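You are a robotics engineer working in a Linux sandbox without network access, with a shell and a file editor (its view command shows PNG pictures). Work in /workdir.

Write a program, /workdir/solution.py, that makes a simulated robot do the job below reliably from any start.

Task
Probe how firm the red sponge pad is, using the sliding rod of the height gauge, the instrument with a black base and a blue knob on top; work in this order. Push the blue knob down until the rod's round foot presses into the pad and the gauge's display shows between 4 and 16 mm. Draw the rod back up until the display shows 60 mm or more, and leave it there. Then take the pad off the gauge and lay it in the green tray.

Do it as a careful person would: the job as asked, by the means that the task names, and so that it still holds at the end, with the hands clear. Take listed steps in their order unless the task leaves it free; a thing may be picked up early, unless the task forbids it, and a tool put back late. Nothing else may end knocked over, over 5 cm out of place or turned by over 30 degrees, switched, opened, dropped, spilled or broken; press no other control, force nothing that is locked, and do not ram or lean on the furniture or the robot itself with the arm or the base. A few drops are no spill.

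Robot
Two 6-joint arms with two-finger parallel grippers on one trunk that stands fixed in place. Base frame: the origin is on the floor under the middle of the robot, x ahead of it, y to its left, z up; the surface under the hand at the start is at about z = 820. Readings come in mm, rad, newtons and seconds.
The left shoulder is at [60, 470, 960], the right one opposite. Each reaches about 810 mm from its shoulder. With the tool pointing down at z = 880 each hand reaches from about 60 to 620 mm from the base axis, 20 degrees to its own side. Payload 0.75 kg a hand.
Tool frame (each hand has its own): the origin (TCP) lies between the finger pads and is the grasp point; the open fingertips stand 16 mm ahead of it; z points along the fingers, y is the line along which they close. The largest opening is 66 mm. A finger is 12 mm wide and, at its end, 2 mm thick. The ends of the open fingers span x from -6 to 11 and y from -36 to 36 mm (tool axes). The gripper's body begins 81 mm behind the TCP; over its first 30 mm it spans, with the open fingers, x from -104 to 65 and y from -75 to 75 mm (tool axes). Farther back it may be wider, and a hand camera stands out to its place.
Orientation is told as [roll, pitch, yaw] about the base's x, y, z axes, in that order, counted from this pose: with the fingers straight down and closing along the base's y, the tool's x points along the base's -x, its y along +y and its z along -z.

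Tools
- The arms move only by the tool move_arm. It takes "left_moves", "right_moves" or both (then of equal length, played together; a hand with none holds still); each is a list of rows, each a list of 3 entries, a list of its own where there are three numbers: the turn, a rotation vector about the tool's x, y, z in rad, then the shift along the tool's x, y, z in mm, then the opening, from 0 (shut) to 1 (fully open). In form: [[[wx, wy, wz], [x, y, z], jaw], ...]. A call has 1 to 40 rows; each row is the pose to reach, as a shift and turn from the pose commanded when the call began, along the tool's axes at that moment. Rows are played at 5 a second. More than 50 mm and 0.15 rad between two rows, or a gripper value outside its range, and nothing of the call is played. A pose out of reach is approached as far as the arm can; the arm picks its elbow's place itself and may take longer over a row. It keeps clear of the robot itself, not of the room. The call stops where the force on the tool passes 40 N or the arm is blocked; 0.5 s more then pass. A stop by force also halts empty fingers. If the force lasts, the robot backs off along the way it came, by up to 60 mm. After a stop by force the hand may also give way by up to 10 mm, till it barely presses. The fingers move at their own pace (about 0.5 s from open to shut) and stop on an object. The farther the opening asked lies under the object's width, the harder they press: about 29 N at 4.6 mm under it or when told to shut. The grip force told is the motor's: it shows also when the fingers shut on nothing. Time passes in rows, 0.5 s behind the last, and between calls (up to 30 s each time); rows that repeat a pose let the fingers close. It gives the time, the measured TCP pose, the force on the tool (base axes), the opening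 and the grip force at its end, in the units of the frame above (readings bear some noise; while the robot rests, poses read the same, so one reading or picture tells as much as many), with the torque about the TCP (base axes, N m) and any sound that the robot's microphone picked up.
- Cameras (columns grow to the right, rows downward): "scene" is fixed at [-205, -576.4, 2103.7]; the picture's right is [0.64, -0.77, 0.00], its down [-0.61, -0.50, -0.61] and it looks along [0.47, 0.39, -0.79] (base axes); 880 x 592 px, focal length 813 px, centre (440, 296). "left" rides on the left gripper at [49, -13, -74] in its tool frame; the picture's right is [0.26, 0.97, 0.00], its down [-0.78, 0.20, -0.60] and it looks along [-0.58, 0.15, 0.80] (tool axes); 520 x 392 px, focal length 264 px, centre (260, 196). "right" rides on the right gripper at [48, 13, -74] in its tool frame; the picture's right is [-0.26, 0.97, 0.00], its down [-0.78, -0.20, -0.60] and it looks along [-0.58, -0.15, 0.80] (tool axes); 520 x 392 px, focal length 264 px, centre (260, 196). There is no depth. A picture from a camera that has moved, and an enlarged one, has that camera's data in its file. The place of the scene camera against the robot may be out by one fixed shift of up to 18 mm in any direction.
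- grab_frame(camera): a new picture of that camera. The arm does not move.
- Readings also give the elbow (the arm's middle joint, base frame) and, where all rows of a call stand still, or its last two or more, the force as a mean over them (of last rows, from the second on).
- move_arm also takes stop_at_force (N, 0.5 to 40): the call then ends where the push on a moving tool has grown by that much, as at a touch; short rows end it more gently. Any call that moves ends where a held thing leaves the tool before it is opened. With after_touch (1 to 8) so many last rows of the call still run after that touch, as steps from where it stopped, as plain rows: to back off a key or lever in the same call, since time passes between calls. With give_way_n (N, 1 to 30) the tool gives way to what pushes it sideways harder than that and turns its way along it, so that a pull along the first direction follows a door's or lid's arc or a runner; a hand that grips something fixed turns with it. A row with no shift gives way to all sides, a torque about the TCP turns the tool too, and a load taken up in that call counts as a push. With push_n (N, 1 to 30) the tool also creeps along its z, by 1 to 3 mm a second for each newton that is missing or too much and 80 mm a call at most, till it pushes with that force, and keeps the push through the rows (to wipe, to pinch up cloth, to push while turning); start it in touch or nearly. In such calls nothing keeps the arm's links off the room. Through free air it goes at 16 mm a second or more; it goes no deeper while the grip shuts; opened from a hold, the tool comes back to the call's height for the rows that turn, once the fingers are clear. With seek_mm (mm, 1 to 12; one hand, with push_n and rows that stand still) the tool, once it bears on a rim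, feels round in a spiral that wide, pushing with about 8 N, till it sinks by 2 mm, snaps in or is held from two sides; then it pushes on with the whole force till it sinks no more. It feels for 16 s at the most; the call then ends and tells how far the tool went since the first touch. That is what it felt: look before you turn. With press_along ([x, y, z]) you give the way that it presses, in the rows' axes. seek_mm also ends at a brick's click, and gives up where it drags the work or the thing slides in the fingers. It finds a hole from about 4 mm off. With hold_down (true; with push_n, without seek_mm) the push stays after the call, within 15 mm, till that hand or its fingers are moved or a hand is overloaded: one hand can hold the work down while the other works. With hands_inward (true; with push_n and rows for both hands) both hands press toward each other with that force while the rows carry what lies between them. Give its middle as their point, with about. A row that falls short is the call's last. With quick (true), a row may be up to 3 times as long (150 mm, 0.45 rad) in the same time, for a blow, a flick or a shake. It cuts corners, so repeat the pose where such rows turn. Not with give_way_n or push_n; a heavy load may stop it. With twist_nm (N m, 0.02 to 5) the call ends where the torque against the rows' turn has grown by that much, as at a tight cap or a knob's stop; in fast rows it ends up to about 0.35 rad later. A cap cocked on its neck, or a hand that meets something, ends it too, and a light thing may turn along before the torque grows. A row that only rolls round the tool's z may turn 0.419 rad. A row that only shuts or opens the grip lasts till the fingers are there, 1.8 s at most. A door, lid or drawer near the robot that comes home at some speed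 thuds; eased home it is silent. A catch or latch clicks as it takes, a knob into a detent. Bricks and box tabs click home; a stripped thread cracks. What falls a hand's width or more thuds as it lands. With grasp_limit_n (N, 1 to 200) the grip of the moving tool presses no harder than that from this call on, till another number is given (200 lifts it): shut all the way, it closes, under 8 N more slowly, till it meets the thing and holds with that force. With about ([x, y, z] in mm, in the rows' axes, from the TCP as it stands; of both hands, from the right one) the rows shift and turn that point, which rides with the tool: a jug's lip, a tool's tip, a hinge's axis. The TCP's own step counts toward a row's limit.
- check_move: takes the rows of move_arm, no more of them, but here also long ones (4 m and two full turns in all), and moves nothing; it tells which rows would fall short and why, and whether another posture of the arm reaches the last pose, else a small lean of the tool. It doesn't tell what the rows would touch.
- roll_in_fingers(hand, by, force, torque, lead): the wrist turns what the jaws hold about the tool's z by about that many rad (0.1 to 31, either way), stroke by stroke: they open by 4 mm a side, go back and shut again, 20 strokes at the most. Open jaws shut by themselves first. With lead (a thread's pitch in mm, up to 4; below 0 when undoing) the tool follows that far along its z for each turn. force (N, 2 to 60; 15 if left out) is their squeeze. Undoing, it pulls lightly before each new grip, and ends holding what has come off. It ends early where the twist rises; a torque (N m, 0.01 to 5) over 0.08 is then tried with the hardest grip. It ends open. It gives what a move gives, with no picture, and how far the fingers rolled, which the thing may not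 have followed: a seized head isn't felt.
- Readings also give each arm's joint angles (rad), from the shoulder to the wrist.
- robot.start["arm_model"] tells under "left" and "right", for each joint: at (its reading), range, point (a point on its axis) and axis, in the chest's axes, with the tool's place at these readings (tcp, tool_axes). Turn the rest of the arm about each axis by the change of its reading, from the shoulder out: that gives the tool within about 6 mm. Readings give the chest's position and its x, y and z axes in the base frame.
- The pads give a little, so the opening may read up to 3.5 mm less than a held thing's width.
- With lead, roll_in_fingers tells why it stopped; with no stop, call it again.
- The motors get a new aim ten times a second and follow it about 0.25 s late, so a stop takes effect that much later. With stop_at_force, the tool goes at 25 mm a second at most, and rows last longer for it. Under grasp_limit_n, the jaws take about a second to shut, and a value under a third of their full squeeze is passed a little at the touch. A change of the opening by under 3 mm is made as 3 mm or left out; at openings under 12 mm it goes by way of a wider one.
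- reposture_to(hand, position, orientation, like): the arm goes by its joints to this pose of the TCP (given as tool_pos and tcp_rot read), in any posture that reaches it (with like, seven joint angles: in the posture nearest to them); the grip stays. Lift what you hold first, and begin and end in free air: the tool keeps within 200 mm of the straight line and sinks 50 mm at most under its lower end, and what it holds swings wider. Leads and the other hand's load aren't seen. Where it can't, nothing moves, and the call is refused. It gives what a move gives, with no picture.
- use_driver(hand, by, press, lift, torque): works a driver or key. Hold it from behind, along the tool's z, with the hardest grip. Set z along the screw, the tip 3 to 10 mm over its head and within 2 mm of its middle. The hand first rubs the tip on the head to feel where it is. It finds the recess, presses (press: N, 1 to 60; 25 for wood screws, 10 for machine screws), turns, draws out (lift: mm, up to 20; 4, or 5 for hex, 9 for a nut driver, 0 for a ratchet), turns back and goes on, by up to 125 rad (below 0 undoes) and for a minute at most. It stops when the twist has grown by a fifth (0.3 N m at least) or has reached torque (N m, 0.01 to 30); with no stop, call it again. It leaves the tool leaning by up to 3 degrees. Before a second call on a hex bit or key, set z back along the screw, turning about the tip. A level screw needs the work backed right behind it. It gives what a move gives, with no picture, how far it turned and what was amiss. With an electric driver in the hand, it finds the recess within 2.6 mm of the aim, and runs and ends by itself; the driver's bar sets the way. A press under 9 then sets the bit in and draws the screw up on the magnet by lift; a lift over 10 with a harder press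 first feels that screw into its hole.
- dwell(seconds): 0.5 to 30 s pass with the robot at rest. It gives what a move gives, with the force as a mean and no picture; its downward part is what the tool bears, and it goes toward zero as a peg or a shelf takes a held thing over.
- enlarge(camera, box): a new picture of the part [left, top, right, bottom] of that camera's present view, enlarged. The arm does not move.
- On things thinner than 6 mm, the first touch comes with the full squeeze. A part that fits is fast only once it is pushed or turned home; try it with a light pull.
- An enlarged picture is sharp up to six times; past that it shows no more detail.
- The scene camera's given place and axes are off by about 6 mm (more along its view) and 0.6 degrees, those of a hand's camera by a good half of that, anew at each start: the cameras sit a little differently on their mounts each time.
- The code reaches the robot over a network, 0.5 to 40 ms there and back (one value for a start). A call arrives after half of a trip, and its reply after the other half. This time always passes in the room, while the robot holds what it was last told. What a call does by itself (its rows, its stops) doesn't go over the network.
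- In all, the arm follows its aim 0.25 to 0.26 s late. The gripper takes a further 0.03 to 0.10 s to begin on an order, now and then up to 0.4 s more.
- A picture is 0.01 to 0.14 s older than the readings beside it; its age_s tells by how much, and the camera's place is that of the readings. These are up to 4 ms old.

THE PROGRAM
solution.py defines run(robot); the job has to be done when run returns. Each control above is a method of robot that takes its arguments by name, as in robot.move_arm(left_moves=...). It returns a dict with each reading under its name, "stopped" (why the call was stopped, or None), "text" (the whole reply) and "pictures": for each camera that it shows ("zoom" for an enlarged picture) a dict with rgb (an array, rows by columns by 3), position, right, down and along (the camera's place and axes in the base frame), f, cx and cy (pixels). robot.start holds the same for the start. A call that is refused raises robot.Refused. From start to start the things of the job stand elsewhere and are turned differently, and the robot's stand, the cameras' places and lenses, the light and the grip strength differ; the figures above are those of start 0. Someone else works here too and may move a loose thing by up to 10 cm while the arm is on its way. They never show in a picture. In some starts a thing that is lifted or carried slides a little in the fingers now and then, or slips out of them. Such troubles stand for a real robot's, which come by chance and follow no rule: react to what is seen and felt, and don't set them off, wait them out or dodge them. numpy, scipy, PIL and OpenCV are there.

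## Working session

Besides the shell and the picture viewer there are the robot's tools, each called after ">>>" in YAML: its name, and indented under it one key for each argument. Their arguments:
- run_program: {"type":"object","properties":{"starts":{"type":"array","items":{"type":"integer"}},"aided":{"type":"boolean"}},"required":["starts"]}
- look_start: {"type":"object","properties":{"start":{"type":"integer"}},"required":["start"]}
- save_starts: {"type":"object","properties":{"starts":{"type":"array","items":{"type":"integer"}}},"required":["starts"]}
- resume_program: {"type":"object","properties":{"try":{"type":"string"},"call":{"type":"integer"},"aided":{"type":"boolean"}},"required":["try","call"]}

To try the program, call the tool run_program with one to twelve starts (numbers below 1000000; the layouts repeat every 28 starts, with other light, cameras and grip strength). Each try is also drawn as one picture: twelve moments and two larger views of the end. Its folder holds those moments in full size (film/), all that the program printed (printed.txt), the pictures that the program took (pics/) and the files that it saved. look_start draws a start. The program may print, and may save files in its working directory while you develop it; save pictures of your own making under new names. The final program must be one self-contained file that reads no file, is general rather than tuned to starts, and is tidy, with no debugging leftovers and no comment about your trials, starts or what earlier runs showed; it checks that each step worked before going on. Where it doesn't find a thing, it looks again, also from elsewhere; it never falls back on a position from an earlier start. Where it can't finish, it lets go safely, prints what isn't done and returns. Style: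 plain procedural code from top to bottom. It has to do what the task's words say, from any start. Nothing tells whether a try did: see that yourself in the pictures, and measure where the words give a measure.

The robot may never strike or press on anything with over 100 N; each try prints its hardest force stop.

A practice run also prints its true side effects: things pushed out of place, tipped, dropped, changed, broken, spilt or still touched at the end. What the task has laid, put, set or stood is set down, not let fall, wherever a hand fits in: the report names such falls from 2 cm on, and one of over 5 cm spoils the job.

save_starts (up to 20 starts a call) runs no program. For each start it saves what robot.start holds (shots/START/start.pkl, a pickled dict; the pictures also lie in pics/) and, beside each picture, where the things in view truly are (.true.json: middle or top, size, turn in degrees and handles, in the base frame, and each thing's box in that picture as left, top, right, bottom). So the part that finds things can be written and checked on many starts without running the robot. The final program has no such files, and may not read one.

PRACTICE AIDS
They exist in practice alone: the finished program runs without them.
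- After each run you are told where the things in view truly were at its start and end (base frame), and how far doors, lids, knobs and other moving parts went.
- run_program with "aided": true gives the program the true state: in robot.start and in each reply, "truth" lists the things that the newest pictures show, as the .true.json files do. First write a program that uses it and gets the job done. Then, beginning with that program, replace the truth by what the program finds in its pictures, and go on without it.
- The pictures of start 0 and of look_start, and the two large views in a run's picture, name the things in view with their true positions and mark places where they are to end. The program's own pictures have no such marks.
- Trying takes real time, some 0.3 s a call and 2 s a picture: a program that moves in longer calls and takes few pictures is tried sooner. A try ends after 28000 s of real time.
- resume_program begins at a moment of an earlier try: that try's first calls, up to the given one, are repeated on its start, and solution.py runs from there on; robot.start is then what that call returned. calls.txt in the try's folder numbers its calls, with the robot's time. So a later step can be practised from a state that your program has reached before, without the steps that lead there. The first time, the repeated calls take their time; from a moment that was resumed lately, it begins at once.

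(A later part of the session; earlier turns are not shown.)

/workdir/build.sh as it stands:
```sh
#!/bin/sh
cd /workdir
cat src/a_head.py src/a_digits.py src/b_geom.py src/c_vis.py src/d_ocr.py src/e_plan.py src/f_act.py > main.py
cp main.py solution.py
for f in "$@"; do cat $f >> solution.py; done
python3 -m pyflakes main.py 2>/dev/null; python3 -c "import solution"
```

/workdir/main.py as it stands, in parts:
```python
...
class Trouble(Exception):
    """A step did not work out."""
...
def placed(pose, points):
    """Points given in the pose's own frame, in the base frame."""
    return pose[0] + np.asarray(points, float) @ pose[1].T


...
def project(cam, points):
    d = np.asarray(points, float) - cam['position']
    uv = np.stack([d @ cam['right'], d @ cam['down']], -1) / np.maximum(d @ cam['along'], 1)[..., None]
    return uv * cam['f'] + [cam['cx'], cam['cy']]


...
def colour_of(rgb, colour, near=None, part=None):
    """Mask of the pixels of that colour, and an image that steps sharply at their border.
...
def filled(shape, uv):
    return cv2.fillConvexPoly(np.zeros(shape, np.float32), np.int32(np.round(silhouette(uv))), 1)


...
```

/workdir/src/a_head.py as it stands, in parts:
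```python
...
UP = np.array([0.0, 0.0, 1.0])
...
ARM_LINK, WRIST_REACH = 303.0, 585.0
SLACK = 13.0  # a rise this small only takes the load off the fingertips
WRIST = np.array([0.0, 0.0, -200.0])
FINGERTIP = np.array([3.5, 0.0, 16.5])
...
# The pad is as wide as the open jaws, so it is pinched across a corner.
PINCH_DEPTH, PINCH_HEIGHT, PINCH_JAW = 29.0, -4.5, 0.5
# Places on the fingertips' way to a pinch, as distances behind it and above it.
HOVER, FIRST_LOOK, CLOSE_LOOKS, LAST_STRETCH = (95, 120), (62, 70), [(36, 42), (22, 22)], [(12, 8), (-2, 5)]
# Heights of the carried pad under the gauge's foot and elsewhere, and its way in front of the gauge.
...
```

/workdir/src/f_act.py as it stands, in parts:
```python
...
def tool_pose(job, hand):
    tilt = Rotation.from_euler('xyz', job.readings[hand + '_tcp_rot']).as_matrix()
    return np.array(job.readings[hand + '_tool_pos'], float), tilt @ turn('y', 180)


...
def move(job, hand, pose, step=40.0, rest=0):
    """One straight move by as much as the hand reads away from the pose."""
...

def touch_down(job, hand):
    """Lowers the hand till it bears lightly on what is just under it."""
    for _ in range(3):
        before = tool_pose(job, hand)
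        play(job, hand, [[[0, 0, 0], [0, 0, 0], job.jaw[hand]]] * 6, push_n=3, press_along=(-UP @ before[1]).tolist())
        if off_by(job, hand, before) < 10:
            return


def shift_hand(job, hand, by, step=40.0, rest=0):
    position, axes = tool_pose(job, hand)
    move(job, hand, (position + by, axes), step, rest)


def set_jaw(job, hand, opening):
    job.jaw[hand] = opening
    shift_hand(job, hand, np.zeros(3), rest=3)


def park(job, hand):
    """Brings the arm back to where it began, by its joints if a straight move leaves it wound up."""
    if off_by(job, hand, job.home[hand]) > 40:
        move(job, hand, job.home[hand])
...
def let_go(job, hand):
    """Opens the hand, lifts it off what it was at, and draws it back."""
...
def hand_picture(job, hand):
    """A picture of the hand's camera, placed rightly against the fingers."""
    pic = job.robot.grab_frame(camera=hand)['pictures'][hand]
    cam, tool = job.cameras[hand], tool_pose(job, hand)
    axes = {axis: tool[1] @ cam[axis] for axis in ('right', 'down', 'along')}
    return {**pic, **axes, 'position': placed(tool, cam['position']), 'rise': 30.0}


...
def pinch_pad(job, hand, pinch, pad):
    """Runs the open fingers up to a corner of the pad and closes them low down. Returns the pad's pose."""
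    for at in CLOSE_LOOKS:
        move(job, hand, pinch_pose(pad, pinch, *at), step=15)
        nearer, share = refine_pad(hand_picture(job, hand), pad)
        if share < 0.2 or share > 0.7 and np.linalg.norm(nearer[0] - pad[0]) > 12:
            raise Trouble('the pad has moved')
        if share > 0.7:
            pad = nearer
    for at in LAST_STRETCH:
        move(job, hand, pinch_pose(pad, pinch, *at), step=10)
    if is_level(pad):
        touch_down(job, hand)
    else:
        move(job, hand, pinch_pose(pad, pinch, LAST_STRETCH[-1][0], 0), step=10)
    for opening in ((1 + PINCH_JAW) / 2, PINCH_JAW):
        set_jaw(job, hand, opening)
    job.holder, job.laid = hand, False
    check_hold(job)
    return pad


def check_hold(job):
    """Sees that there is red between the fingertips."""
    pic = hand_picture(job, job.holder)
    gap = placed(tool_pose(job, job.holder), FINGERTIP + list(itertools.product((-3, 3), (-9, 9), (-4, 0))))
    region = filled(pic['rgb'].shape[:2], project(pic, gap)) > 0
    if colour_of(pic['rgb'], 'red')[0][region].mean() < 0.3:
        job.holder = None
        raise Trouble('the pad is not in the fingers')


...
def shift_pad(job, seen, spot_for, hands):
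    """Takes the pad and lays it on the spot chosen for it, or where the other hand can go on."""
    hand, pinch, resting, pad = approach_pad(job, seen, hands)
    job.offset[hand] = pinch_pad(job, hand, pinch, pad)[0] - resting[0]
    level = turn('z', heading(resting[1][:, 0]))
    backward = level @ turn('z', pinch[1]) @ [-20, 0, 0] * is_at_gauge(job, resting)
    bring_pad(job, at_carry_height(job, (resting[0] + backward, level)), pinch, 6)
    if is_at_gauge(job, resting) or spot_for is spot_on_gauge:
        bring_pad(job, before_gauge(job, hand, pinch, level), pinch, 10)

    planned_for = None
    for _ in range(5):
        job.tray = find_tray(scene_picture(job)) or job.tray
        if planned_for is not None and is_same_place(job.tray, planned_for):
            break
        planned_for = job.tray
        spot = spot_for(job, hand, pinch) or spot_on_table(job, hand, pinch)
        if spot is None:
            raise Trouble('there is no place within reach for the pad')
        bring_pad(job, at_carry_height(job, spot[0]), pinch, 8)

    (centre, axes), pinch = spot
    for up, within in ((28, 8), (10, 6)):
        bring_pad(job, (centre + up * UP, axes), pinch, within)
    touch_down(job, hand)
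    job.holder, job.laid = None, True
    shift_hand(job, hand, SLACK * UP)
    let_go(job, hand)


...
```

```bash
cd /workdir && cat src/z_debug.py; echo ------; cat dev/x4.py; echo -----; cat dev/pics.py; ls runs | tail -30
```

```text
import pickle as _pk
np.set_printoptions(suppress=True, precision=1, linewidth=220)
_T = {}; _L = []
def _wrap(name, after):
    f = globals()[name]
    def g(*a, **k):
        try:
            r = f(*a, **k)
        except Trouble as e:
            after(None, *a, **k); print('   !!', name, e); raise
        after(r, *a, **k)
        if name in ('refine_pad', 'refine_knob', 'display_value', 'hand_picture'): _L.append((name, _T['n'], a if name != 'hand_picture' else (a[1], tool_pose(*a)), k, r, _T.get('scouring pad')))
        return r
    globals()[name] = g
def _ypr(R): return Rotation.from_matrix(R).as_euler('xyz', degrees=True)
def _m(r, job, hand, pose, step=0, rest=0):
    p, R = tool_pose(job, hand); d = job.readings
    print(f" [{_T['n']}] t={d['time']:.1f}", hand[0], 'to', pose[0], 'err', p - pose[0], np.degrees(Rotation.from_matrix(R @ pose[1].T).as_rotvec()), 'F', d[hand + '_wrist_force'], 'w', d[hand + '_grip_width'], d[hand + '_grasp_force'], 'j', np.degrees(d[hand + '_joint angles'])[4:].round(), (d['stopped'] or '')[:90], [l[:120] for l in d['text'].split('\n') if 'reach' in l or 'sound' in l or 'hear' in l] or '')
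_wrap('move', _m)
_wrap('touch_down', lambda r, job, hand, t=None: (print('   touch', t), _m(r, job, hand, tool_pose(job, hand))))
_fs = fit_shape
def fit_shape(*a, **k):
    r = _fs(*a, **k); _T.setdefault('sh', []).append(round(float(r[1]), 2)); return r
def _sh():
    return _T.pop('sh', [])
def _tp():
    t = _T.get('scouring pad'); return '' if not t else f"TRUE {t['centre']} {[c[2] for c in t.get('corners', [])]}"
_wrap('refine_pad', lambda r, pic, pad, roughly=False: print(f" [{_T['n']}]   pad", r[0][0], r[0][0] - pad[0], _ypr(r[0][1]), round(r[1], 2), _sh() and '', _tp()))
_wrap('refine_knob', lambda r, pic, k: print(f" [{_T['n']}]   knob", r, None if r is None else r - k, _sh()))
_wrap('find_lying', lambda r, pic, c, s, z: print(f" [{_T['n']}]   find", c, r and (r[0], round(heading(r[1][:, 0]), 1)), max(_sh(), default=None)))
_wrap('find_gauge', lambda r, pic, c: print(f" [{_T['n']}]   gauge", r and (r[0], round(heading(r[1][:, 0]), 1))))
_wrap('display_value', lambda r, pic, g: print(f" [{_T['n']}]   display", r))
_wrap('calibrate_camera', lambda r, pic, t, h: print('   cam', h, r[0]['position'], r[1]))
_wrap('choose_pinch', lambda r, *a: print('   pinch', r))
_wrap('check_hold', lambda r, job: print(f" [{_T['n']}]   hold", job.holder, 'offset', job.offset.get(job.holder), _tp()))
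def _sp(r, job, hand, pinch, centres, room_at):
    if r is None: print('   spot none'); return
    t = pinch_pose(*r)
    print('   spot', r[0][0], 'yaw', round(heading(r[0][1][:, 0])), 'dip', r[1][2], 'room', room_at(r[0][0][None], r[0][1]), 'gap', round(float(clearance(job, t, 830))), 'strain', round(float(strain(hand, t)), 1))
_wrap('choose_spot', _sp)
_wrap('as_it_rests', lambda r, *a: print('   rests', r[0], _ypr(r[1])))
_wrap('hand_picture', lambda *a: 0)
class _R:
    def __init__(s, r): s.r = r; s.start = r.start; s.Refused = r.Refused; _T['n'] = 0
    def __getattr__(s, n):
        def f(**k):
            r = getattr(s.r, n)(**k); _T['n'] += 1
            for t in r.get('truth', []) if r.get('pictures') else []: _T[t['name']] = t
            return r
        return f
_run = run
def run(robot):
    import io, contextlib
    out = io.StringIO()
    try:
        with contextlib.redirect_stdout(out): _run(_R(robot))
    finally:
        open('trace.txt', 'w').write(out.getvalue()); _pk.dump(_L, open('log.pkl', 'wb'))
        print('\n'.join(l for l in out.getvalue().split('\n') if not l.startswith(' ')))
------
def probe_pad(job): pass
def raise_rod(job): pass
_bring = bring_pad
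_S = {}
def bring_pad(job, pad, pinch, within):
    if 'rng' not in _S:
        _S['rng'] = np.random.default_rng(int(job.robot.start['pictures']['scene']['rgb'].sum()) + SEED)
        _S['kind'] = _S['rng'].choice(KINDS); _S['n'] = 0
    hand, rng = job.holder, _S['rng']
    if _S['kind']:
        a = tool_pose(job, hand); b = pinch_pose((pad[0] + job.offset[hand], pad[1]), pinch)
        start = _S.get('last', pad[0]); want = rng.uniform(-5, 30) if _S['kind'] == 'base' else rng.uniform(-30, 30)
        if _S['kind'] == 'tray': want = -45
        for f in np.linspace(0.02, 1, 50):
            c = start + f * (pad[0] - start)
            if _S['kind'] == 'base': hit = local(job.gauge, c)[0] < -68 - want
            else: hit = (np.abs(local(job.tray, c))[:2] - TRAY[:2] / 2).max() < want
            if hit:
                spin = Rotation.from_matrix(a[1].T @ b[1]).as_rotvec()
                settle(job, hand, (a[0] + f * (b[0] - a[0]), a[1] @ Rotation.from_rotvec(f * spin).as_matrix()), 8)
                job.holder = None; set_jaw(job, hand, 1.0); set_jaw(job, hand, PINCH_JAW); job.holder = hand
                scene_picture(job)
                print('DROP', _S['kind'], round(want), _tp()); _S['kind'] = None
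                break
    _S['last'] = pad[0]
    _bring(job, pad, pinch, within)
SEED, KINDS = 0, ['base'] * 4 + ['rim'] * 4 + ['tray']
-----
import pickle,sys,numpy as np,cv2
def tiles(run,ns):
    L=pickle.load(open(f'/workdir/runs/{run}/log.pkl','rb'))
    out=[]
    for name,n,a,k,r,t in L:
        if name=='hand_picture' and n in ns:
            im=np.ascontiguousarray(np.uint8(255*(r['rgb'][::-1,::-1]/255.)**.7))
            cv2.putText(im,f'{run} {n}',(4,14),0,.5,(255,255,0)); out.append(im)
    return out
if __name__=='__main__':
    T=[]
    for spec in sys.argv[2:]:
        run,ns=spec.split(':'); T+=tiles(run,eval('['+ns+']'))
    c=int(sys.argv[1])
    while len(T)%c: T.append(0*T[0])
    M=np.vstack([np.hstack(T[i:i+c]) for i in range(0,len(T),c)])
    s=min(1,1900/M.shape[1]); cv2.imwrite('/tmp/m.png',cv2.resize(M[...,::-1],None,fx=s,fy=s,interpolation=cv2.INTER_AREA))
014_start13
014_start2
014_start23
014_start24
014_start9
015_start10
015_start13
015_start2
015_start21
015_start23
015_start24
015_start9
016_start1
016_start16
016_start19
016_start21
016_start23
016_start24
016_start26
016_start3
017_start0
017_start11
017_start13
017_start17
017_start2
017_start20
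017_start25
017_start27
017_start5
017_start8
```

```bash
cd /workdir && for s in 16 19 24; do echo == $s; grep -n -A9 'touch None' runs/016_start$s/trace.txt | tail -n 12 | cut -c1-230;  done; grep -B8 'touch None' runs/016_start16/trace.txt | cut -c1-230
```

```text
== 16
71- [57]   hold right offset [  5.8 -20.8   2.3] TRUE [394.0, -209.0, 913.0] [919.0, 907.0, 910.0, 911.0]
--
82:   touch None
83- [67] t=60.7 r to [364.9 173.7 844.6] err [0. 0. 0.] [0. 0. 0.] F [2.3, 1.7, 7.6] w 31.8 2.8 j [ 32.  22. -39.]  
84- [68] t=62.6 r to [364.9 173.7 844.6] err [-0.3  0.1  0.4] [0.  0.  0.1] F [-6.1, -8.5, -0.4] w 65.7 0.0 j [ 32.  22. -39.]  
85- [69] t=63.5 r to [364.6 173.8 873. ] err [ -0.7  -3.7 -28.2] [-1.7  0.9 -0.5] F [5.9, 11.8, -3.7] w 65.7 0.0 j [ 28.  24. -35.]  
86- [70] t=64.4 r to [364.6 173.8 873. ] err [ -2.3  -3.8 -17.4] [-1.7  0.7  0.4] F [2.7, 7.7, -8.0] w 65.7 0.1 j [ 28.  25. -36.]  
87- [71] t=65.5 r to [364.6 173.8 873. ] err [ 1.1 -1.5 -2.9] [-0.6  0.1 -0.2] F [-1.2, -0.7, -6.8] w 65.7 0.0 j [ 27.  25. -34.]  
88- [72] t=66.7 r to [347.6  96.9 933.3] err [-0.9  4.4  9.1] [ 1.2 -0.5  0.3] F [11.9, 18.0, -2.3] w 65.7 0.0 j [ 39.  22. -47.]  
89- [73] t=70.4 r to [ 300.6 -469.7 1158.1] err [-7.9 -6.5  0.4] [ 2.5 -1.  -0.2] F [-9.3, 1.4, -12.9] w 65.7 0.1 j [  3. 108.  -3.]  
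90- [74]   gauge (array([ 531. , -200.2,  820. ]), np.float64(-2.0))
91- [74]   find green (array([353.9, 194.4, 840. ]), np.float64(107.9)) 0.89
== 19
66- [52]   hold right offset [-13.9   5.7  -2.9] TRUE [447.0, -156.0, 914.0] [915.0, 909.0, 917.0, 911.0]
--
78:   touch None
79- [63] t=59.1 r to [359.8  85.7 844. ] err [0. 0. 0.] [0. 0. 0.] F [1.7, 1.2, 8.1] w 32.2 2.1 j [ 10.  38. -18.]  
80- [64] t=60.6 r to [359.8  85.7 844. ] err [-4.9  3.5  0.9] [ 0.1 -0.2  0.5] F [1.1, 1.7, 8.6] w 65.5 0.0 j [ 10.  38. -18.]  
81- [65] t=61.6 r to [354.9  89.2 872.9] err [ -2.3  -6.2 -27.6] [-2.3  1.3 -0.1] F [-4.1, -5.1, -5.7] w 66.1 0.1 j [  9.  41. -17.]  
82- [66] t=62.5 r to [354.9  89.2 872.9] err [  0.4  -3.  -11.1] [-1.1  0.6 -0.1] F [-0.6, -0.7, -9.0] w 66.1 0.1 j [  9.  42. -17.]  
83- [67] t=63.3 r to [354.9  89.2 872.9] err [ 2.  -0.6  2.6] [ 0.1 -0.1 -0.1] F [8.4, 13.1, -4.8] w 66.1 0.2 j [  9.  42. -17.]  
84- [68] t=64.4 r to [340.9  39.8 961.3] err [-1.4  4.2  5.1] [ 1.1 -0.5  0.1] F [9.8, 18.6, -0.5] w 66.1 0.0 j [  9.  46. -18.]  
85- [69] t=67.8 r to [ 300.8 -470.5 1158.4] err [-5.4 -6.1  2.7] [ 2.1 -0.8  0.1] F [-8.5, 0.4, -11.5] w 66.1 0.0 j [  2. 109.  -3.]  
86- [70]   gauge (array([ 593. , -163.3,  820. ]), np.float64(-0.4))
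87- [70]   find green (array([396.6, 139.5, 840. ]), np.float64(65.1)) 1.0
== 24
69- [55]   hold right offset [11.  24.9 -0.9] TRUE [397.0, -202.0, 913.0] [919.0, 907.0, 910.0, 911.0]
--
81:   touch None
82- [66] t=59.0 r to [378.6 154.8 844.3] err [0. 0. 0.] [0. 0. 0.] F [-7.3, -12.7, 3.7] w 32.8 2.2 j [  8.  61. -16.]  
83- [67] t=60.5 r to [378.6 154.8 844.3] err [ 0.2  0.2 -0.3] [ 0.1 -0.1 -0.1] F [4.3, 7.2, 5.6] w 65.5 0.1 j [  8.  61. -16.]  
84- [68] t=61.5 r to [378.8 155.  872. ] err [ -0.7  -1.7 -11.6] [-0.5  0.2  0. ] F [-4.6, -9.1, 0.9] w 65.5 0.1 j [  8.  66. -15.]  
85- [69] t=62.3 r to [378.8 155.  872. ] err [ -1.   -1.8 -10.7] [-0.6  0.4  0.1] F [1.6, 0.8, -3.4] w 65.5 0.2 j [  8.  67. -15.]  
86- [70] t=63.0 r to [378.8 155.  872. ] err [ -1.7  -2.6 -11.2] [-1.   0.4  0. ] F [5.0, 8.7, -5.6] w 65.5 0.2 j [  8.  66. -15.]  
87- [71] t=63.7 r to [378.8 155.  872. ] err [ -1.9  -3.5 -13.2] [-1.2  0.6  0. ] F [0.3, 1.8, -7.2] w 65.5 0.1 j [  8.  66. -15.]  ['right hand out of reach, approached as far as the arm can: row 1 (row 1: the arm is stretched; s
88- [72] t=64.8 r to [363.4 101.6 944.4] err [-2.4  3.9  5.6] [ 0.9 -0.3  0. ] F [14.3, 28.9, 2.7] w 65.5 0.1 j [  9.  58. -18.]  
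89- [73] t=68.5 r to [ 300.2 -470.2 1158.7] err [-7.6 -9.5 -2.2] [ 2.5 -0.2 -0.1] F [-1.5, 0.7, -8.3] w 65.5 0.0 j [  3. 109.  -3.]  
90- [74]   gauge (array([ 522.1, -229.1,  820. ]), np.float64(-0.7))
   rests [ 513.4 -199.2  868. ] [ 0.  -0.  89.7]
   pinch (np.float64(27.627927167311), 'right', (array([-29. ,  13. ,  -4.5]), np.float64(-45.0), 35))
 [43] t=39.8 r to [ 470.6 -279.9  921.7] err [ 2.   0.9 -1.7] [0.2 0.3 0. ] F [-12.6, -5.8, 1.9] w 66.0 0.1 j [ 110.   24. -128.]  
 [44]   pad [ 519.2 -220.   870.3] [-0.9 -0.5 -1.9] [ 0.1  0.  87.1] 1.0  TRUE [513.0, -208.0, 868.0] [867.0, 869.0, 869.0, 869.0]
 [45] t=40.8 r to [ 479.9 -270.7  900.2] err [0.1 0.1 0.3] [-0.1  0.1 -0.2] F [-12.1, -6.3, 3.4] w 66.0 0.0 j [ 118.   23. -135.]  
 [46]   pad [ 518.1 -220.4  869.1] [-1.1 -0.4 -1.3] [ 0.5  0.6 87.1] 0.67  TRUE [513.0, -208.0, 868.0] [867.0, 869.0, 869.0, 869.0]
 [47] t=41.9 r to [ 487.3 -264.   886.2] err [-0.1  1.3  0.6] [-0.3  0.1 -0.4] F [-12.7, -6.2, 5.1] w 66.0 0.1 j [ 123.   23. -140.]  
 [48] t=43.0 r to [ 497.7 -254.6  883.2] err [-0.1  0.  -1.5] [-0.1 -0.1  0.3] F [-12.2, -4.2, 2.7] w 66.0 0.2 j [ 123.   23. -140.]  
   touch None
--
 [59] t=56.2 r to [364.  169.8 930.2] err [-4.4 -2.4  4.9] [-0.2 -0.5  0.2] F [-13.3, -22.6, -0.3] w 31.7 2.3 j [ 30.  24. -37.]  
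 [60]   hold right offset [  5.8 -20.8   2.3] TRUE [354.0, 216.0, 913.0] [920.0, 907.0, 910.0, 913.0]
 [61]   find green (array([354.1, 194.9, 840. ]), np.float64(108.2)) 0.48
 [62] t=57.5 r to [364.3 170.8 870.1] err [ 0.2  1.9 -1. ] [-0.2 -0.3  0.1] F [-15.2, -24.8, 2.5] w 31.7 2.3 j [ 26.  25. -34.]  
 [63]   hold right offset [  5.8 -20.8   2.3] TRUE [359.0, 220.0, 845.0] [852.0, 837.0, 842.0, 848.0]
 [64] t=58.2 r to [364.3 170.8 852.1] err [-0.3  3.4  6.7] [ 0.7 -0.3  0.3] F [3.9, 6.7, 5.2] w 31.6 1.4 j [ 30.  23. -37.]  
 [65] t=59.0 r to [364.3 170.8 852.1] err [-0.3  1.6  1.1] [ 0.1  0.1 -0.1] F [3.3, 7.2, 5.0] w 31.6 1.9 j [ 29.  23. -36.]  
 [66]   hold right offset [  5.8 -20.8   2.3] TRUE [358.0, 221.0, 836.0] [839.0, 839.0, 835.0, 828.0]
   touch None
```

```bash
cd /workdir && cp -r src src_bak_017 && python3 - <<'E'
import re
p='src/f_act.py'; s=open(p).read()
s=s.replace('''def shift_hand(job, hand, by, step=40.0, rest=0):
    position, axes = tool_pose(job, hand)
    move(job, hand, (position + by, axes), step, rest)

''','''def shift_hand(job, hand, by, step=40.0, rest=0):
    position, axes = tool_pose(job, hand)
    move(job, hand, (position + by, axes), step, rest)


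def ease_off(job, hand):
    """Raises the hand through the slack of its joints till it is just off what it bore on."""
    clear = tool_pose(job, hand)[0][2] + 4
    for _ in range(8):
        if tool_pose(job, hand)[0][2] < clear:
            shift_hand(job, hand, 6 * UP)

''')
s=s.replace('''    job.holder, job.laid = None, True
    shift_hand(job, hand, SLACK * UP)
    let_go(job, hand)
''','''    job.holder, job.laid = None, True
    ease_off(job, hand)
    let_go(job, hand)
''')
s=s.replace('''    """Sees that there is red between the fingertips."""
    pic = hand_picture(job, job.holder)
    gap = placed(tool_pose(job, job.holder), FINGERTIP + list(itertools.product((-3, 3), (-9, 9), (-4, 0))))
    region = filled(pic['rgb'].shape[:2], project(pic, gap)) > 0
    if colour_of(pic['rgb'], 'red')[0][region].mean() < 0.3:
        job.holder = None
        raise Trouble('the pad is not in the fingers')
''','''    """Sees and feels the pad between the fingertips, and grips tighter if the hold has slackened."""
    hand, job.holder = job.holder, None
    pic = hand_picture(job, hand)
    gap = placed(tool_pose(job, hand), FINGERTIP + list(itertools.product((-3, 3), (-9, 9), (-4, 0))))
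    seen = colour_of(pic['rgb'], 'red')[0][filled(pic['rgb'].shape[:2], project(pic, gap)) > 0].mean() > 0.3
    while seen and job.readings[hand + '_grasp_force'] < 0.8 and job.jaw[hand] > PINCH_JAW / 2:
        set_jaw(job, hand, job.jaw[hand] - 0.1)
    if not seen or job.readings[hand + '_grasp_force'] < 0.8:
        raise Trouble('the pad is not in the fingers')
    job.holder = hand
''')
s=s.replace("    job.holder, job.laid = hand, False\n","    job.holder, job.laid = hand, False\n")
s=s.replace('''        touch_down(job, hand)


# ---------------------------------------------------------------- the job''','''        touch_down(job, hand)
        ease_off(job, hand)


# ---------------------------------------------------------------- the job''')
open(p,'w').write(s)
p='src/a_head.py'; s=open(p).read()
s=s.replace("SLACK = 13.0  # a rise this small only takes the load off the fingertips\n","")
open(p,'w').write(s)
E
grep -h ' hold ' -B1 runs/016_start*/trace.txt | grep -o 'w [0-9.]* [0-9.-]*' | awk '{print $3}' | sort -n | uniq -c | head -20
./build.sh src/z_debug.py
```

```text
      7 
      1 1.0
      3 1.3
      4 1.4
      4 1.5
      7 1.6
      8 1.7
     11 1.8
      4 1.9
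      4 2.0
      4 2.1
      5 2.2
      5 2.3
      1 2.4
      2 2.5
      1 2.7
      1 2.8
      3 2.9
```

```bash
cd /workdir && python3 - <<'E'
p='src/f_act.py'; s=open(p).read()
a=s.index('    """Sees and feels the pad between'); b=s.index('def bring_pad')
s=s[:a]+'''    """Feels for the pad between the fingers, and closes them farther if the hold has slackened."""
    hand, job.holder = job.holder, None
    while job.readings[hand + '_grasp_force'] < LEAST_HOLD:
        if job.jaw[hand] < PINCH_JAW / 2:
            raise Trouble('the pad is not in the fingers')
        set_jaw(job, hand, job.jaw[hand] - 0.1)
    job.holder = hand


'''+s[b:]
open(p,'w').write(s)
p='src/a_head.py'; s=open(p).read()
s=s.replace("PINCH_DEPTH, PINCH_HEIGHT, PINCH_JAW = 29.0, -4.5, 0.5\n","PINCH_DEPTH, PINCH_HEIGHT, PINCH_JAW = 29.0, -4.5, 0.5\nLEAST_HOLD = 0.8  # newtons\n")
open(p,'w').write(s)
E
./build.sh src/z_debug.py
```

```text
(no output)
```

>>> run_program:
  starts: [1040,2051,3062,40073,50084,60095,700106,800117,900128,139,150,161]

```text
start 1040: the program ran to its end; ended at 83 s after 77 calls; force stops 0; side effects: none; picture: runs/018_start1040/film.png
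truly, at the start (base frame, mm): gauge plunger middle [533.0, -210.0, 1026.0], slid to 1.3 (shut 0.0, open 70.0); scouring pad middle [513.0, -210.0, 868.0]; green tray top [411.0, 120.0, 823.0], turned -94.0 degrees
truly, at the end (base frame, mm): gauge plunger middle [533.0, -210.0, 1025.0], slid to 2.8 (shut 0.0, open 70.0); scouring pad middle [404.0, 171.0, 832.0]; green tray top [411.0, 120.0, 823.0], turned -94.0 degrees; steel flange middle [637.0, 325.0, 891.0], turned -90.0 degrees
truly, parts that move: gauge plunger slides from 0 (shut) to 70 (open) mm: 1.3 at the start, 1.3 to 56.8 on the way, 2.8 at the end; round table index button slides from 0 (shut) to 4 (open) mm: -0 at the start, -0 to -0 on the way, -0 at the end; round table power switch turns from 0 (shut) to 90 (open) degrees: 0 at the start, 0 to 0 on the way, 0 at the end; small round table turns from 0 (shut) to 360 (open) degrees: -0 at the start, -0 to -0 on the way, -0 at the end
Rod pressed down: the display shows 13.2 mm.
Rod drawn up: the display shows 67.4 mm.
The pad lies in the tray.
Rod drawn up: the display shows 67.2 mm.
Done.

start 2051: the program ran to its end; ended at 77 s after 72 calls; force stops 0; side effects: none; picture: runs/018_start2051/film.png
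truly, at the start (base frame, mm): gauge plunger middle [533.0, -260.0, 1026.0], slid to 1.3 (shut 0.0, open 70.0); scouring pad middle [513.0, -260.0, 868.0]; green tray top [368.0, 33.0, 823.0], turned -14.0 degrees; height gauge middle [560.0, -260.0, 960.0], turned -90.0 degrees
truly, at the end (base frame, mm): gauge plunger middle [533.0, -259.0, 1023.0], slid to 4.7 (shut 0.0, open 70.0); scouring pad middle [328.0, 39.0, 832.0]; green tray top [368.0, 34.0, 823.0], turned -14.0 degrees
truly, parts that move: gauge plunger slides from 0 (shut) to 70 (open) mm: 1.3 at the start, 1.3 to 57.4 on the way, 4.7 at the end; round table index button slides from 0 (shut) to 4 (open) mm: -0 at the start, -0 to -0 on the way, -0 at the end; round table power switch turns from 0 (shut) to 90 (open) degrees: 0 at the start, 0 to 0 on the way, 0 at the end
Rod pressed down: the display shows 12.6 mm.
Rod drawn up: the display shows 65.4 mm.
The pad lies in the tray.
Rod drawn up: the display shows 65.3 mm.
Done.

start 3062: the program ran to its end; ended at 114 s after 102 calls; force stops 0; side effects: none; picture: runs/018_start3062/film.png
truly, at the start (base frame, mm): gauge plunger middle [533.0, -210.0, 1026.0], slid to 1.3 (shut 0.0, open 70.0); scouring pad middle [513.0, -210.0, 868.0]; green tray top [430.0, 202.0, 823.0], turned -108.0 degrees; green tray middle [430.0, 202.0, 840.0], turned -108.0 degrees
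truly, at the end (base frame, mm): gauge plunger middle [533.0, -208.0, 1025.0], slid to 2.7 (shut 0.0, open 70.0); scouring pad middle [433.0, 165.0, 832.0]; green tray top [430.0, 202.0, 823.0], turned -108.0 degrees; green tray middle [430.0, 202.0, 840.0], turned -108.0 degrees
truly, parts that move: gauge plunger slides from 0 (shut) to 70 (open) mm: 1.3 at the start, 1.3 to 56.9 on the way, 2.7 at the end; round table index button slides from 0 (shut) to 4 (open) mm: -0 at the start, -0 to -0 on the way, -0 at the end; round table power switch turns from 0 (shut) to 90 (open) degrees: 0 at the start, 0 to 0 on the way, 0 at the end; small round table turns from 0 (shut) to 360 (open) degrees: -0 at the start, -0 to -0 on the way, -0 at the end
Rod pressed down: the display shows 13.1 mm.
Rod drawn up: the display shows 67.5 mm.
The pad lies in the tray.
Rod drawn up: the display shows 67.3 mm.
Done.

start 40073: the program ran to its end; ended at 77 s after 73 calls; force stops 0; side effects: none; picture: runs/018_start40073/film.png
truly, at the start (base frame, mm): gauge plunger middle [533.0, -210.0, 1026.0], slid to 1.3 (shut 0.0, open 70.0); scouring pad middle [513.0, -210.0, 868.0]; green tray top [373.0, 121.0, 823.0], turned -23.0 degrees
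truly, at the end (base frame, mm): gauge plunger middle [533.0, -210.0, 1024.0], slid to 3.7 (shut 0.0, open 70.0); scouring pad middle [335.0, 153.0, 832.0]; green tray top [370.0, 117.0, 823.0], turned -23.0 degrees; steel flange middle [637.0, 325.0, 891.0], turned -90.0 degrees
truly, parts that move: gauge plunger slides from 0 (shut) to 70 (open) mm: 1.3 at the start, 1.3 to 57.1 on the way, 3.7 at the end; round table index button slides from 0 (shut) to 4 (open) mm: -0 at the start, -0 to -0 on the way, -0 at the end; round table power switch turns from 0 (shut) to 90 (open) degrees: 0 at the start, 0 to 0 on the way, 0 at the end
Rod pressed down: the display shows 12.9 mm.
Rod drawn up: the display shows 66.4 mm.
The pad lies in the tray.
Rod drawn up: the display shows 66.3 mm.
Done.

start 50084: the program ran to its end; ended at 80 s after 74 calls; force stops 0; side effects: none; picture: runs/018_start50084/film.png
truly, at the start (base frame, mm): gauge plunger middle [533.0, -210.0, 1026.0], slid to 1.3 (shut 0.0, open 70.0); scouring pad middle [513.0, -210.0, 868.0]; green tray top [313.0, 63.0, 823.0], turned 80.0 degrees
truly, at the end (base frame, mm): gauge plunger middle [533.0, -208.0, 1025.0], slid to 2.1 (shut 0.0, open 70.0); scouring pad middle [322.0, 96.0, 832.0]; green tray top [313.0, 63.0, 823.0], turned 80.0 degrees; steel flange middle [637.0, 325.0, 891.0], turned -90.0 degrees
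truly, parts that move: gauge plunger slides from 0 (shut) to 70 (open) mm: 1.3 at the start, 1.3 to 56.6 on the way, 2.1 at the end; round table index button slides from 0 (shut) to 4 (open) mm: -0 at the start, -0 to -0 on the way, -0 at the end; round table power switch turns from 0 (shut) to 90 (open) degrees: 0 at the start, 0 to 0 on the way, 0 at the end
Rod pressed down: the display shows 13.4 mm.
Rod drawn up: the display shows 68.1 mm.
The pad lies in the tray.
Rod drawn up: the display shows 67.9 mm.
Done.

start 60095: the program ran to its end; ended at 75 s after 72 calls; force stops 0; side effects: none; picture: runs/018_start60095/film.png
truly, at the start (base frame, mm): gauge plunger middle [533.0, -260.0, 1026.0], slid to 1.3 (shut 0.0, open 70.0); scouring pad middle [513.0, -260.0, 868.0]; green tray top [368.0, 33.0, 823.0], turned -14.0 degrees; height gauge middle [560.0, -260.0, 960.0], turned -90.0 degrees
truly, at the end (base frame, mm): gauge plunger middle [533.0, -260.0, 1024.0], slid to 3.5 (shut 0.0, open 70.0); scouring pad middle [329.0, 34.0, 832.0]; green tray top [366.0, 30.0, 823.0], turned -14.0 degrees; height gauge middle [560.0, -260.0, 960.0], turned -90.0 degrees
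truly, parts that move: gauge plunger slides from 0 (shut) to 70 (open) mm: 1.3 at the start, 1.3 to 57 on the way, 3.5 at the end; round table index button slides from 0 (shut) to 4 (open) mm: -0 at the start, -0 to -0 on the way, -0 at the end; round table power switch turns from 0 (shut) to 90 (open) degrees: 0 at the start, 0 to 0 on the way, 0 at the end
Rod pressed down: the display shows 13.0 mm.
Rod drawn up: the display shows 66.6 mm.
The pad lies in the tray.
Rod drawn up: the display shows 66.5 mm.
Done.

start 700106: the program ran to its end; ended at 78 s after 71 calls; force stops 0; side effects: none; picture: runs/018_start700106/film.png
truly, at the start (base frame, mm): gauge plunger middle [533.0, -210.0, 1026.0], slid to 1.3 (shut 0.0, open 70.0); scouring pad middle [513.0, -210.0, 868.0]; green tray top [332.0, 183.0, 823.0], turned 2.0 degrees; green tray middle [332.0, 183.0, 840.0], turned 2.0 degrees
truly, at the end (base frame, mm): gauge plunger middle [533.0, -208.0, 1024.0], slid to 3.2 (shut 0.0, open 70.0); scouring pad middle [290.0, 178.0, 832.0]; green tray top [332.0, 183.0, 823.0], turned 2.0 degrees; green tray middle [332.0, 183.0, 840.0], turned 2.0 degrees
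truly, parts that move: gauge plunger slides from 0 (shut) to 70 (open) mm: 1.3 at the start, 1.3 to 57 on the way, 3.2 at the end; round table index button slides from 0 (shut) to 4 (open) mm: -0 at the start, -0 to -0 on the way, -0 at the end; round table power switch turns from 0 (shut) to 90 (open) degrees: 0 at the start, 0 to 0 on the way, 0 at the end
Rod pressed down: the display shows 13.0 mm.
Rod drawn up: the display shows 67.0 mm.
The pad lies in the tray.
Rod drawn up: the display shows 66.8 mm.
Done.

start 800117: the program ran to its end; ended at 79 s after 73 calls; force stops 0; side effects: none; picture: runs/018_start800117/film.png
truly, at the start (base frame, mm): gauge plunger middle [583.0, -260.0, 1026.0], slid to 1.3 (shut 0.0, open 70.0); scouring pad middle [563.0, -260.0, 868.0]; green tray top [430.0, 78.0, 823.0], turned -132.0 degrees
truly, at the end (base frame, mm): gauge plunger middle [583.0, -260.0, 1024.0], slid to 3.0 (shut 0.0, open 70.0); scouring pad middle [437.0, 110.0, 832.0]; green tray top [430.0, 78.0, 823.0], turned -132.0 degrees
truly, parts that move: gauge plunger slides from 0 (shut) to 70 (open) mm: 1.3 at the start, 1.3 to 57.1 on the way, 3 at the end; round table index button slides from 0 (shut) to 4 (open) mm: -0 at the start, -0 to -0 on the way, -0 at the end; round table power switch turns from 0 (shut) to 90 (open) degrees: 0 at the start, 0 to 0 on the way, 0 at the end; small round table turns from 0 (shut) to 360 (open) degrees: -0 at the start, -0 to -0 on the way, -0 at the end
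Rod pressed down: the display shows 12.9 mm.
Rod drawn up: the display shows 67.2 mm.
The pad lies in the tray.
Rod drawn up: the display shows 67.0 mm.
Done.

start 900128: the program ran to its end; ended at 82 s after 81 calls; force stops 0; side effects: none; picture: runs/018_start900128/film.png
truly, at the start (base frame, mm): gauge plunger middle [583.0, -210.0, 1026.0], slid to 1.3 (shut 0.0, open 70.0); scouring pad middle [563.0, -210.0, 868.0]; green tray top [379.0, 144.0, 823.0], turned 84.0 degrees
truly, at the end (base frame, mm): gauge plunger middle [581.0, -210.0, 1025.0], slid to 2.8 (shut 0.0, open 70.0); scouring pad middle [364.0, 131.0, 832.0]; green tray top [379.0, 144.0, 823.0], turned 84.0 degrees
truly, parts that move: gauge plunger slides from 0 (shut) to 70 (open) mm: 1.3 at the start, 1.3 to 57.2 on the way, 2.8 at the end; round table index button slides from 0 (shut) to 4 (open) mm: -0 at the start, -0 to -0 on the way, -0 at the end; round table power switch turns from 0 (shut) to 90 (open) degrees: 0 at the start, 0 to 0 on the way, 0 at the end
Rod pressed down: the display shows 12.8 mm.
Rod drawn up: the display shows 67.4 mm.
The pad lies in the tray.
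Rod drawn up: the display shows 67.2 mm.
Done.

start 139: the program ran to its end; ended at 76 s after 71 calls; force stops 0; side effects: none; picture: runs/018_start139/film.png
truly, at the start (base frame, mm): gauge plunger middle [583.0, -210.0, 1026.0], slid to 1.3 (shut 0.0, open 70.0); scouring pad middle [563.0, -210.0, 868.0]; green tray top [398.0, 62.0, 823.0], turned 113.0 degrees
truly, at the end (base frame, mm): gauge plunger middle [583.0, -210.0, 1025.0], slid to 2.4 (shut 0.0, open 70.0); scouring pad middle [390.0, 95.0, 832.0]; green tray top [396.0, 59.0, 823.0], turned 113.0 degrees
truly, parts that move: gauge plunger slides from 0 (shut) to 70 (open) mm: 1.3 at the start, 1.3 to 56.8 on the way, 2.4 at the end; round table index button slides from 0 (shut) to 4 (open) mm: -0 at the start, -0 to -0 on the way, -0 at the end; round table power switch turns from 0 (shut) to 90 (open) degrees: 0 at the start, 0 to 0 on the way, 0 at the end; scale tare button slides from 0 (shut) to 4 (open) mm: -0 at the start, -0 to -0 on the way, -0 at the end; upper bench drawer slides from 0 (shut) to 360 (open) mm: 0 at the start, 0 to 0 on the way, 0 at the end
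Rod pressed down: the display shows 13.2 mm.
Rod drawn up: the display shows 67.7 mm.
The pad lies in the tray.
Rod drawn up: the display shows 67.6 mm.
Done.

start 150: the program ran to its end; ended at 106 s after 93 calls; force stops 0; side effects: none; picture: runs/018_start150/film.png
truly, at the start (base frame, mm): gauge plunger middle [533.0, -210.0, 1026.0], slid to 1.3 (shut 0.0, open 70.0); scouring pad middle [513.0, -210.0, 868.0]; green tray top [430.0, 202.0, 823.0], turned -108.0 degrees; green tray middle [430.0, 202.0, 840.0], turned -108.0 degrees
truly, at the end (base frame, mm): gauge plunger middle [533.0, -209.0, 1024.0], slid to 3.4 (shut 0.0, open 70.0); scouring pad middle [443.0, 230.0, 832.0]; green tray top [430.0, 205.0, 823.0], turned -108.0 degrees; green tray middle [430.0, 205.0, 840.0], turned -108.0 degrees; steel flange middle [637.0, 325.0, 891.0], turned -90.0 degrees
truly, parts that move: gauge plunger slides from 0 (shut) to 70 (open) mm: 1.3 at the start, 1.3 to 56.7 on the way, 3.4 at the end; round table index button slides from 0 (shut) to 4 (open) mm: -0 at the start, -0 to -0 on the way, -0 at the end; round table power switch turns from 0 (shut) to 90 (open) degrees: 0 at the start, 0 to 0 on the way, 0 at the end; small round table turns from 0 (shut) to 360 (open) degrees: -0 at the start, -0 to -0 on the way, -0 at the end
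Rod pressed down: the display shows 13.3 mm.
Rod drawn up: the display shows 66.8 mm.
Trying to lay the pad in the tray: the pad is not in the fingers.
The pad lies in the tray.
Rod drawn up: the display shows 66.6 mm.
Done.

start 161: the program ran to its end; ended at 118 s after 106 calls; force stops 0; side effects: none; picture: runs/018_start161/film.png
truly, at the start (base frame, mm): gauge plunger middle [583.0, -210.0, 1026.0], slid to 1.3 (shut 0.0, open 70.0); scouring pad middle [563.0, -210.0, 868.0]; green tray top [418.0, 220.0, 823.0], turned 34.0 degrees; green tray middle [418.0, 220.0, 840.0], turned 34.0 degrees
truly, at the end (base frame, mm): gauge plunger middle [583.0, -210.0, 1024.0], slid to 3.3 (shut 0.0, open 70.0); scouring pad middle [389.0, 190.0, 832.0]; green tray top [418.0, 220.0, 823.0], turned 34.0 degrees; green tray middle [418.0, 220.0, 840.0], turned 34.0 degrees
truly, parts that move: gauge plunger slides from 0 (shut) to 70 (open) mm: 1.3 at the start, 1.3 to 56.8 on the way, 3.3 at the end; round table index button slides from 0 (shut) to 4 (open) mm: -0 at the start, -0 to -0 on the way, -0 at the end; round table power switch turns from 0 (shut) to 90 (open) degrees: 0 at the start, 0 to 0 on the way, 0 at the end; small round table turns from 0 (shut) to 360 (open) degrees: -0 at the start, -0 to -0 on the way, -0 at the end
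Rod pressed down: the display shows 13.2 mm.
Rod drawn up: the display shows 66.9 mm.
The pad lies in the tray.
Rod drawn up: the display shows 66.7 mm.
Done.
```

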